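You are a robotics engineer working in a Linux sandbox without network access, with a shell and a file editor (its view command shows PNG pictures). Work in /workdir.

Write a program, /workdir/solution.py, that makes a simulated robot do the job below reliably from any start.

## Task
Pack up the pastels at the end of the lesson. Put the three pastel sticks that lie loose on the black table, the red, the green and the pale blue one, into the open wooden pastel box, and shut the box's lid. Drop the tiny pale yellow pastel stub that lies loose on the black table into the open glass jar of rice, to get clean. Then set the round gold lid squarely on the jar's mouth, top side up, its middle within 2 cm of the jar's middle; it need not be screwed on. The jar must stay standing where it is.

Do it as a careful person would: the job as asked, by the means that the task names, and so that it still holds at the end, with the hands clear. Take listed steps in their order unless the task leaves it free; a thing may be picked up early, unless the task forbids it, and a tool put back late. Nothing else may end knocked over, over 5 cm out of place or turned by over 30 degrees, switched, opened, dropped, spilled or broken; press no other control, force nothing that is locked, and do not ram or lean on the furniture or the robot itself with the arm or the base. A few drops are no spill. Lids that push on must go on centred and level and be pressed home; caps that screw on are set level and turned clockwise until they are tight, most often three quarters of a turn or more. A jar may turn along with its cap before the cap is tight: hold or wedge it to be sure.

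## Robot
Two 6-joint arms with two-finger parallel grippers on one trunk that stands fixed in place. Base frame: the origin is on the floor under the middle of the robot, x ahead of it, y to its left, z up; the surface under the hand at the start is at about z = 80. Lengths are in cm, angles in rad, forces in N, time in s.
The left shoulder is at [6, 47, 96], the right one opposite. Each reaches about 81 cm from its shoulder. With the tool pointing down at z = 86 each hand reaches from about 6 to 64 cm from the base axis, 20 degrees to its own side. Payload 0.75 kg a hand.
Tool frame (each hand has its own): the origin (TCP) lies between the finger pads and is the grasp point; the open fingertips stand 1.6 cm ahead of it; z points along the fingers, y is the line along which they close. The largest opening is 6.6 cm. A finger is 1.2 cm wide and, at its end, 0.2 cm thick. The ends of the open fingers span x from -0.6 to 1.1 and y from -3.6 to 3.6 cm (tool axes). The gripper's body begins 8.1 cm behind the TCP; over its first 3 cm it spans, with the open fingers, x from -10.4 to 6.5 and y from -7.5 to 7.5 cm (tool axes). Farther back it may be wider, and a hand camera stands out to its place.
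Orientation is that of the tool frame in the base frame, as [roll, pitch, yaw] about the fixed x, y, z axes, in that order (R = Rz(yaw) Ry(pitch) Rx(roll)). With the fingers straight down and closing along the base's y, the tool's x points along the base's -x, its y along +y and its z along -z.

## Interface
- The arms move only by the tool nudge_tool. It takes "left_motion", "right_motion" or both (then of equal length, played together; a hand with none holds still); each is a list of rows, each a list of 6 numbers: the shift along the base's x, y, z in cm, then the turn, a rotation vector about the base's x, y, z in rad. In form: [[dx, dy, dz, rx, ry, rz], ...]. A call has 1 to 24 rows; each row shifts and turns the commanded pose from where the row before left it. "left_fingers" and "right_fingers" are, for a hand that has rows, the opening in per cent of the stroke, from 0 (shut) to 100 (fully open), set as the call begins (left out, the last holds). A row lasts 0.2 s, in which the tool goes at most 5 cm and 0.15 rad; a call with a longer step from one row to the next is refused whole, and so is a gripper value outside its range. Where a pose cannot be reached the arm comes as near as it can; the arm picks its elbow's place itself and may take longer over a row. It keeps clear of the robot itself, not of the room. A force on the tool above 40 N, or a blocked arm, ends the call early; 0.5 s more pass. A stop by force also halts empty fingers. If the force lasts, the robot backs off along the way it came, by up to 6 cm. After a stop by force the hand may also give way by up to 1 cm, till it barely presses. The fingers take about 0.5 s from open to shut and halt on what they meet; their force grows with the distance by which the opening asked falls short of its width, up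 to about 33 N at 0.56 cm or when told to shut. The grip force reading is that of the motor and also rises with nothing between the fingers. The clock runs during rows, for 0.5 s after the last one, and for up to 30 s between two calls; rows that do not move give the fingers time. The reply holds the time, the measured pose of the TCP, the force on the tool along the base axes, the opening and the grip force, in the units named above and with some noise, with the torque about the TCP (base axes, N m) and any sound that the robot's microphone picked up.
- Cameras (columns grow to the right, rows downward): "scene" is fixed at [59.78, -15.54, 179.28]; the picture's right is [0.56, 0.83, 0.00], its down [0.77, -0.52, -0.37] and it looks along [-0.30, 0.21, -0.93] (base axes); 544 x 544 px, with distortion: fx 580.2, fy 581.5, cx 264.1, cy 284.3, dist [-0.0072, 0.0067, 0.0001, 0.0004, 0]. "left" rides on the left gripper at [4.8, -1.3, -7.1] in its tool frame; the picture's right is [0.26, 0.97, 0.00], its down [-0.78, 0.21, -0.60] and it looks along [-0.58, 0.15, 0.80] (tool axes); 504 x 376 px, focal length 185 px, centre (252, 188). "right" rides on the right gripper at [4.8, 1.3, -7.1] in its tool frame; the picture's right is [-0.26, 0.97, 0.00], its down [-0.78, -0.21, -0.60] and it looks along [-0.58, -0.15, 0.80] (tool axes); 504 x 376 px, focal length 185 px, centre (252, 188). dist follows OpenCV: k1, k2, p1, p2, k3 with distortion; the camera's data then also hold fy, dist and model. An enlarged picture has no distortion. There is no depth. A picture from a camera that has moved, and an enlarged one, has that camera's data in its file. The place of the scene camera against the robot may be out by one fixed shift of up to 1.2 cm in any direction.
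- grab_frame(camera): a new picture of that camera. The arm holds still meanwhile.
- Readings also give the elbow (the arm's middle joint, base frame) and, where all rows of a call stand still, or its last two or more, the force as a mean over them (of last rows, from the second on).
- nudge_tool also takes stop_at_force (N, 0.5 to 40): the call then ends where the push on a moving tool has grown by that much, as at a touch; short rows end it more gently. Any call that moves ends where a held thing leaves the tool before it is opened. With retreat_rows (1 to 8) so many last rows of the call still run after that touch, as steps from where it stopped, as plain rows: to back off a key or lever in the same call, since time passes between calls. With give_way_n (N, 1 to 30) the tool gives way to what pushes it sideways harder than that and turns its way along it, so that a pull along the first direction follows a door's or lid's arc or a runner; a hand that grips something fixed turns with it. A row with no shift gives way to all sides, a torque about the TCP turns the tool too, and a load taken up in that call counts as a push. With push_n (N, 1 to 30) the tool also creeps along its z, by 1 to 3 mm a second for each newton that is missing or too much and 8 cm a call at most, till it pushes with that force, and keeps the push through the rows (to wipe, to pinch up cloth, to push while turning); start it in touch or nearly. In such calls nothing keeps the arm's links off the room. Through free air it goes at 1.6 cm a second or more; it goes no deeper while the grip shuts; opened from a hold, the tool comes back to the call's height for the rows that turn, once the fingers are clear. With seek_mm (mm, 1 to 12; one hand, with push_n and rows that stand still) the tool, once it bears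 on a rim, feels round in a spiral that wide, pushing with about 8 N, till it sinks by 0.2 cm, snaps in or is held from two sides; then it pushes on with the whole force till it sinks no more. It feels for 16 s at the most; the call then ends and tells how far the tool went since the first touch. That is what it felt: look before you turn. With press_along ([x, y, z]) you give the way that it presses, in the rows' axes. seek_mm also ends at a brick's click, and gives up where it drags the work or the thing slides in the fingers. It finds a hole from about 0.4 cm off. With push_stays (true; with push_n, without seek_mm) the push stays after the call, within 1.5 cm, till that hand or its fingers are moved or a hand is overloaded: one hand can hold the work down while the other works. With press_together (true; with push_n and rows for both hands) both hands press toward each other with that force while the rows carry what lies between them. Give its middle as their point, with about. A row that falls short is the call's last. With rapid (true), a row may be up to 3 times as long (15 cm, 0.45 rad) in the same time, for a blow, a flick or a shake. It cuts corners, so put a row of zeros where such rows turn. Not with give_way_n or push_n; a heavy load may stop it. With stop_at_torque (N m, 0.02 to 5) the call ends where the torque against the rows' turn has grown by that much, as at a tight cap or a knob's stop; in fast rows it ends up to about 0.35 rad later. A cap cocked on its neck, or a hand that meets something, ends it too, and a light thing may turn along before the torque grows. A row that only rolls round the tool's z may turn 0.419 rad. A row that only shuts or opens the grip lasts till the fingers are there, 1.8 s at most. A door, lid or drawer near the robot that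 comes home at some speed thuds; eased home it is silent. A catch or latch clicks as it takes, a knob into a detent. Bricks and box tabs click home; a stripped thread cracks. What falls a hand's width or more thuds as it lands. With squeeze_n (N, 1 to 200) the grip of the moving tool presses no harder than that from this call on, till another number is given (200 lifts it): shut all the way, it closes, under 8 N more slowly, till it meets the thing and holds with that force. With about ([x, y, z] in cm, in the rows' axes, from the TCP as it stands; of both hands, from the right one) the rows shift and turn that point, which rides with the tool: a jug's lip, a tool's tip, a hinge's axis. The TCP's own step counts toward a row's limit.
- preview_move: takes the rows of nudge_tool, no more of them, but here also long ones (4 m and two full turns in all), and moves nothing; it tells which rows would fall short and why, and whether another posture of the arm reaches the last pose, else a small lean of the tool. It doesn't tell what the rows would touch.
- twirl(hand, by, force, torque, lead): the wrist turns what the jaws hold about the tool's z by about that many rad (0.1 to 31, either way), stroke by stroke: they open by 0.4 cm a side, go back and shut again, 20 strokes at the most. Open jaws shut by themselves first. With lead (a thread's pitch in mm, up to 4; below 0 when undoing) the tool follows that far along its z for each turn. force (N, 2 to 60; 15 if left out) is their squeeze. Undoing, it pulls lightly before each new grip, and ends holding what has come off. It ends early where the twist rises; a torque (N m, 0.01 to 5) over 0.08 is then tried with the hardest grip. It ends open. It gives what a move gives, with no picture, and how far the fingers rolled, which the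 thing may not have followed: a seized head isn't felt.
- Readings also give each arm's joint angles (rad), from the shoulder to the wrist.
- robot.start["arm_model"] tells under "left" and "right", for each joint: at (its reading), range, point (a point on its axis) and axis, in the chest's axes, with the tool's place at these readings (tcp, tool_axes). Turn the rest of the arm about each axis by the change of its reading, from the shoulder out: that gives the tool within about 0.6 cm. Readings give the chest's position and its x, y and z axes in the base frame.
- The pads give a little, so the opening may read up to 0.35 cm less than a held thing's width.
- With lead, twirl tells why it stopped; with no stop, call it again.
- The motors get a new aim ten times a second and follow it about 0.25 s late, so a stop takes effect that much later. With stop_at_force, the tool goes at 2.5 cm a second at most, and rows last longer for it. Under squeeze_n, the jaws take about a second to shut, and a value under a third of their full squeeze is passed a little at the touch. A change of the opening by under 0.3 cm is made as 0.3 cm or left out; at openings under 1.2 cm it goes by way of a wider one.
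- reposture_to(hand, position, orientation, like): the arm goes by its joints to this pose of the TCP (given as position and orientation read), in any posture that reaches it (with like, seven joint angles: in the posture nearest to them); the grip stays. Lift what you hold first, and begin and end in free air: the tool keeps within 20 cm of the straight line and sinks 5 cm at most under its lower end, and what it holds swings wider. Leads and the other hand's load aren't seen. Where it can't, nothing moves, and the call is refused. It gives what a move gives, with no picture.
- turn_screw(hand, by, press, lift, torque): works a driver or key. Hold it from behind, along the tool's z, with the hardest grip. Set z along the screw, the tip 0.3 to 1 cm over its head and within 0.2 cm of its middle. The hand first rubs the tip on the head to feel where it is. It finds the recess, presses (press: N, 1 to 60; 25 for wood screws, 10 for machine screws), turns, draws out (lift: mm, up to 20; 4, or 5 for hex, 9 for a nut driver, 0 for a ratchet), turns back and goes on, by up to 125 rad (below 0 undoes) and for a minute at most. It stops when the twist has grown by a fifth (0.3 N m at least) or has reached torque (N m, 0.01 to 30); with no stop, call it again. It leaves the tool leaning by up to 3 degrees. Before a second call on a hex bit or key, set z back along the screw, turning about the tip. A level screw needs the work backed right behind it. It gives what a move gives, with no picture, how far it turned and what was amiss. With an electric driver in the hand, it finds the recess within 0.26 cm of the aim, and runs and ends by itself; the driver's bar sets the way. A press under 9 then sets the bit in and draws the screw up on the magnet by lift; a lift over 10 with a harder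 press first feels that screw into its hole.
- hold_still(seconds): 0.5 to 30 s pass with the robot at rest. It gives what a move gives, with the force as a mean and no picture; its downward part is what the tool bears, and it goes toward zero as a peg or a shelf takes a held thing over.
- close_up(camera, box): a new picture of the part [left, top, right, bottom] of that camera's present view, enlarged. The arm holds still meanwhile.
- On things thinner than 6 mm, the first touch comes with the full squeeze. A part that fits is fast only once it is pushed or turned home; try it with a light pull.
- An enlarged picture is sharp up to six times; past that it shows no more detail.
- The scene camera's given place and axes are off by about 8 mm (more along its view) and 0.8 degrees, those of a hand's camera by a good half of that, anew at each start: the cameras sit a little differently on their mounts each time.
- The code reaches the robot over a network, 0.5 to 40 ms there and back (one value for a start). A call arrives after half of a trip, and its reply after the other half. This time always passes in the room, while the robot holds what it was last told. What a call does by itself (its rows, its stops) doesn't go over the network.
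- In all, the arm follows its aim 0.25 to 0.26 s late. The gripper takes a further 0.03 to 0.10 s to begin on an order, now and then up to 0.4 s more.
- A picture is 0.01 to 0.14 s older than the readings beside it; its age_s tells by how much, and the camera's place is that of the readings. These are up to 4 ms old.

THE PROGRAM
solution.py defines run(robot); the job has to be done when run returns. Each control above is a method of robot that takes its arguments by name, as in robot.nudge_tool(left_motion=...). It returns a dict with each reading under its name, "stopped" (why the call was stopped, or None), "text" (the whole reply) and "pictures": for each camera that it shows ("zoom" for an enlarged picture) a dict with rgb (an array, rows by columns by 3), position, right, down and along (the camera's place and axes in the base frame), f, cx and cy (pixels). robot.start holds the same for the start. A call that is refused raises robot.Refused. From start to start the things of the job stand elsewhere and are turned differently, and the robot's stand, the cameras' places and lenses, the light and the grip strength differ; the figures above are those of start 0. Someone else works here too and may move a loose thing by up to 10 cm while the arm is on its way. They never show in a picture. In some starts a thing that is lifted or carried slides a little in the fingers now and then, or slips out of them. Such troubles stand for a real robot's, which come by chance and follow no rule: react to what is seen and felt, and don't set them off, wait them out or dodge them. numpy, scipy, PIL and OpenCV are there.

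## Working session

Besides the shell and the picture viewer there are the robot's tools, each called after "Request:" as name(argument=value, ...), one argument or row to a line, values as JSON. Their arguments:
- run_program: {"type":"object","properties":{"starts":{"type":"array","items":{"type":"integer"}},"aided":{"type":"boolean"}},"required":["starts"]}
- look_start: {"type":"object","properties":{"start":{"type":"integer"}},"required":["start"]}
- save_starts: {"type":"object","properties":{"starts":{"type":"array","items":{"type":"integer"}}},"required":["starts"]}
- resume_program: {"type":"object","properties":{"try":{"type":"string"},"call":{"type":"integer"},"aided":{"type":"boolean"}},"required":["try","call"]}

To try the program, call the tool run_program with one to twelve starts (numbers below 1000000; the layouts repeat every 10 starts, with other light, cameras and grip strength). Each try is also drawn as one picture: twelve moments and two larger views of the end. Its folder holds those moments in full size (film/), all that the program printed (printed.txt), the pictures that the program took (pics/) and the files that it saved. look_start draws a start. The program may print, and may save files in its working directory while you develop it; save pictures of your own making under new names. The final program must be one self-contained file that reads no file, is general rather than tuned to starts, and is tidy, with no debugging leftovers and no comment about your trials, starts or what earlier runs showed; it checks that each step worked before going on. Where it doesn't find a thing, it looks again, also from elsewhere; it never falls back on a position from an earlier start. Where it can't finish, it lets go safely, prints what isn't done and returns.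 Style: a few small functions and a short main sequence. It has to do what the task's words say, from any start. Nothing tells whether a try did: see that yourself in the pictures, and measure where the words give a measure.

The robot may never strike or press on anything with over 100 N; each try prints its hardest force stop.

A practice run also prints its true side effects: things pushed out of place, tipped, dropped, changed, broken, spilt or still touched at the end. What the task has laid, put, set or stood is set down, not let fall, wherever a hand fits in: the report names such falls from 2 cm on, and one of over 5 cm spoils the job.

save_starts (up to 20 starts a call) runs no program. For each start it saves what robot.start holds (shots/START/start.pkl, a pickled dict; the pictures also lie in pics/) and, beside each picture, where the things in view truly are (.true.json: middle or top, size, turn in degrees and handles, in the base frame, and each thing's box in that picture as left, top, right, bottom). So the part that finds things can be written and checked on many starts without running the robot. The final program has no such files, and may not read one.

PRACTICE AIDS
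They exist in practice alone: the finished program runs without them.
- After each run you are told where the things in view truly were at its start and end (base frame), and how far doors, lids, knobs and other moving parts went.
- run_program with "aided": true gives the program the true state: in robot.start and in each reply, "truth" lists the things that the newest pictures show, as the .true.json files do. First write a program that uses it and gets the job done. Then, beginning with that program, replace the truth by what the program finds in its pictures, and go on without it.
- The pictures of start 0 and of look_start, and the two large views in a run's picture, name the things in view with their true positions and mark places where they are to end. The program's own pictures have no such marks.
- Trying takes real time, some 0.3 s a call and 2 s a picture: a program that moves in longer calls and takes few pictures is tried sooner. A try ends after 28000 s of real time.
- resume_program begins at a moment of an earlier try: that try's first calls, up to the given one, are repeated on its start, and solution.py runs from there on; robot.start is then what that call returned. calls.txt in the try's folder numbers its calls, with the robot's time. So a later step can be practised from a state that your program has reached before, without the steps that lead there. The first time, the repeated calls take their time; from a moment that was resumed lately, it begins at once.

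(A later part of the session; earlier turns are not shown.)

View /workdir/m028_redgreen.png

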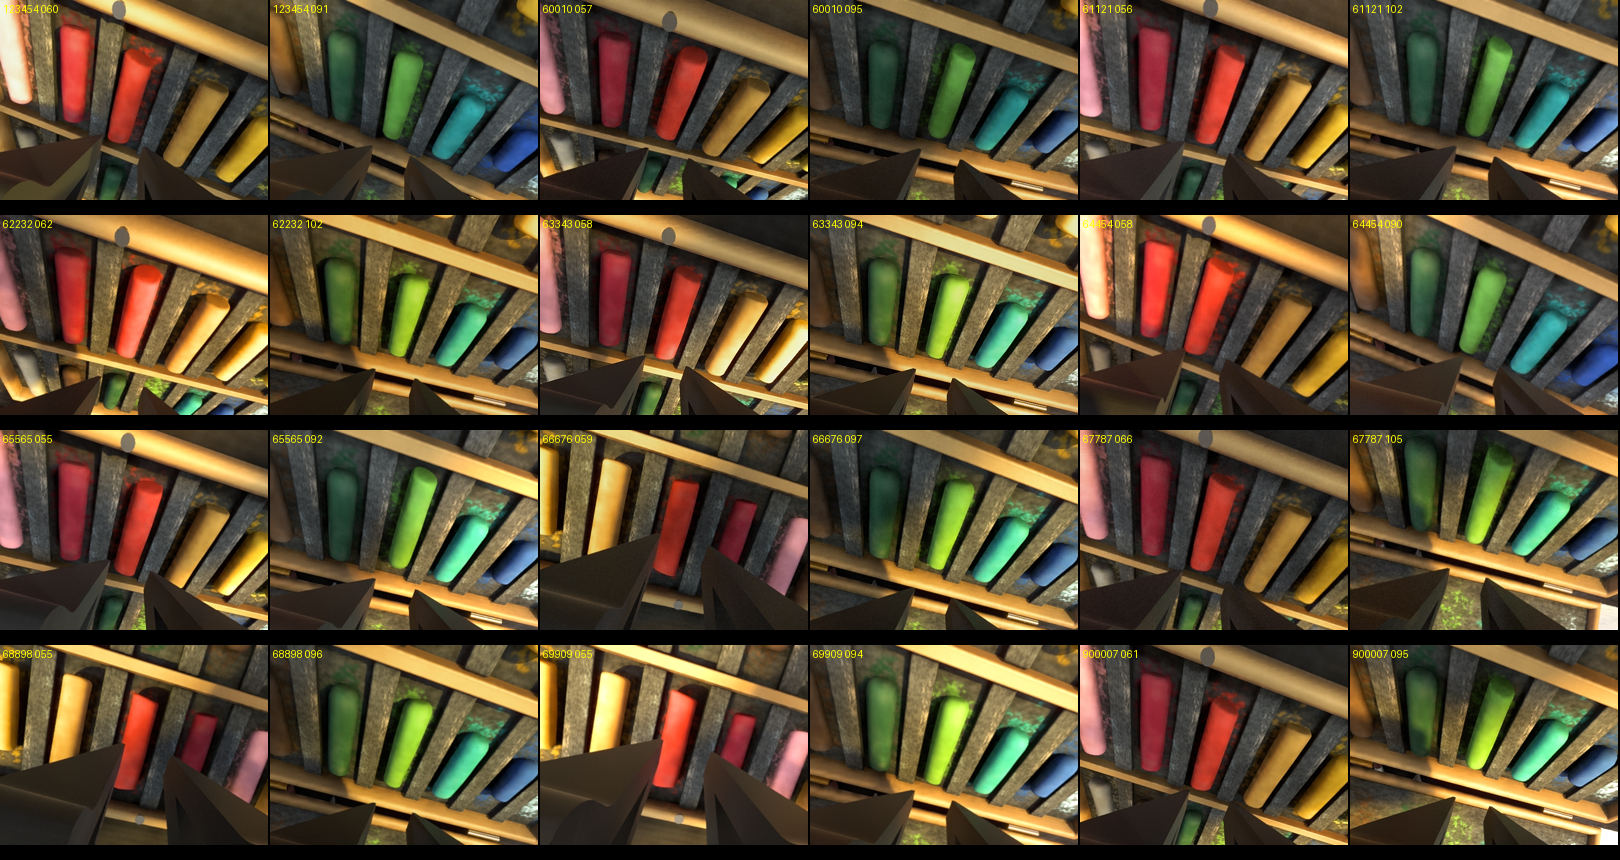

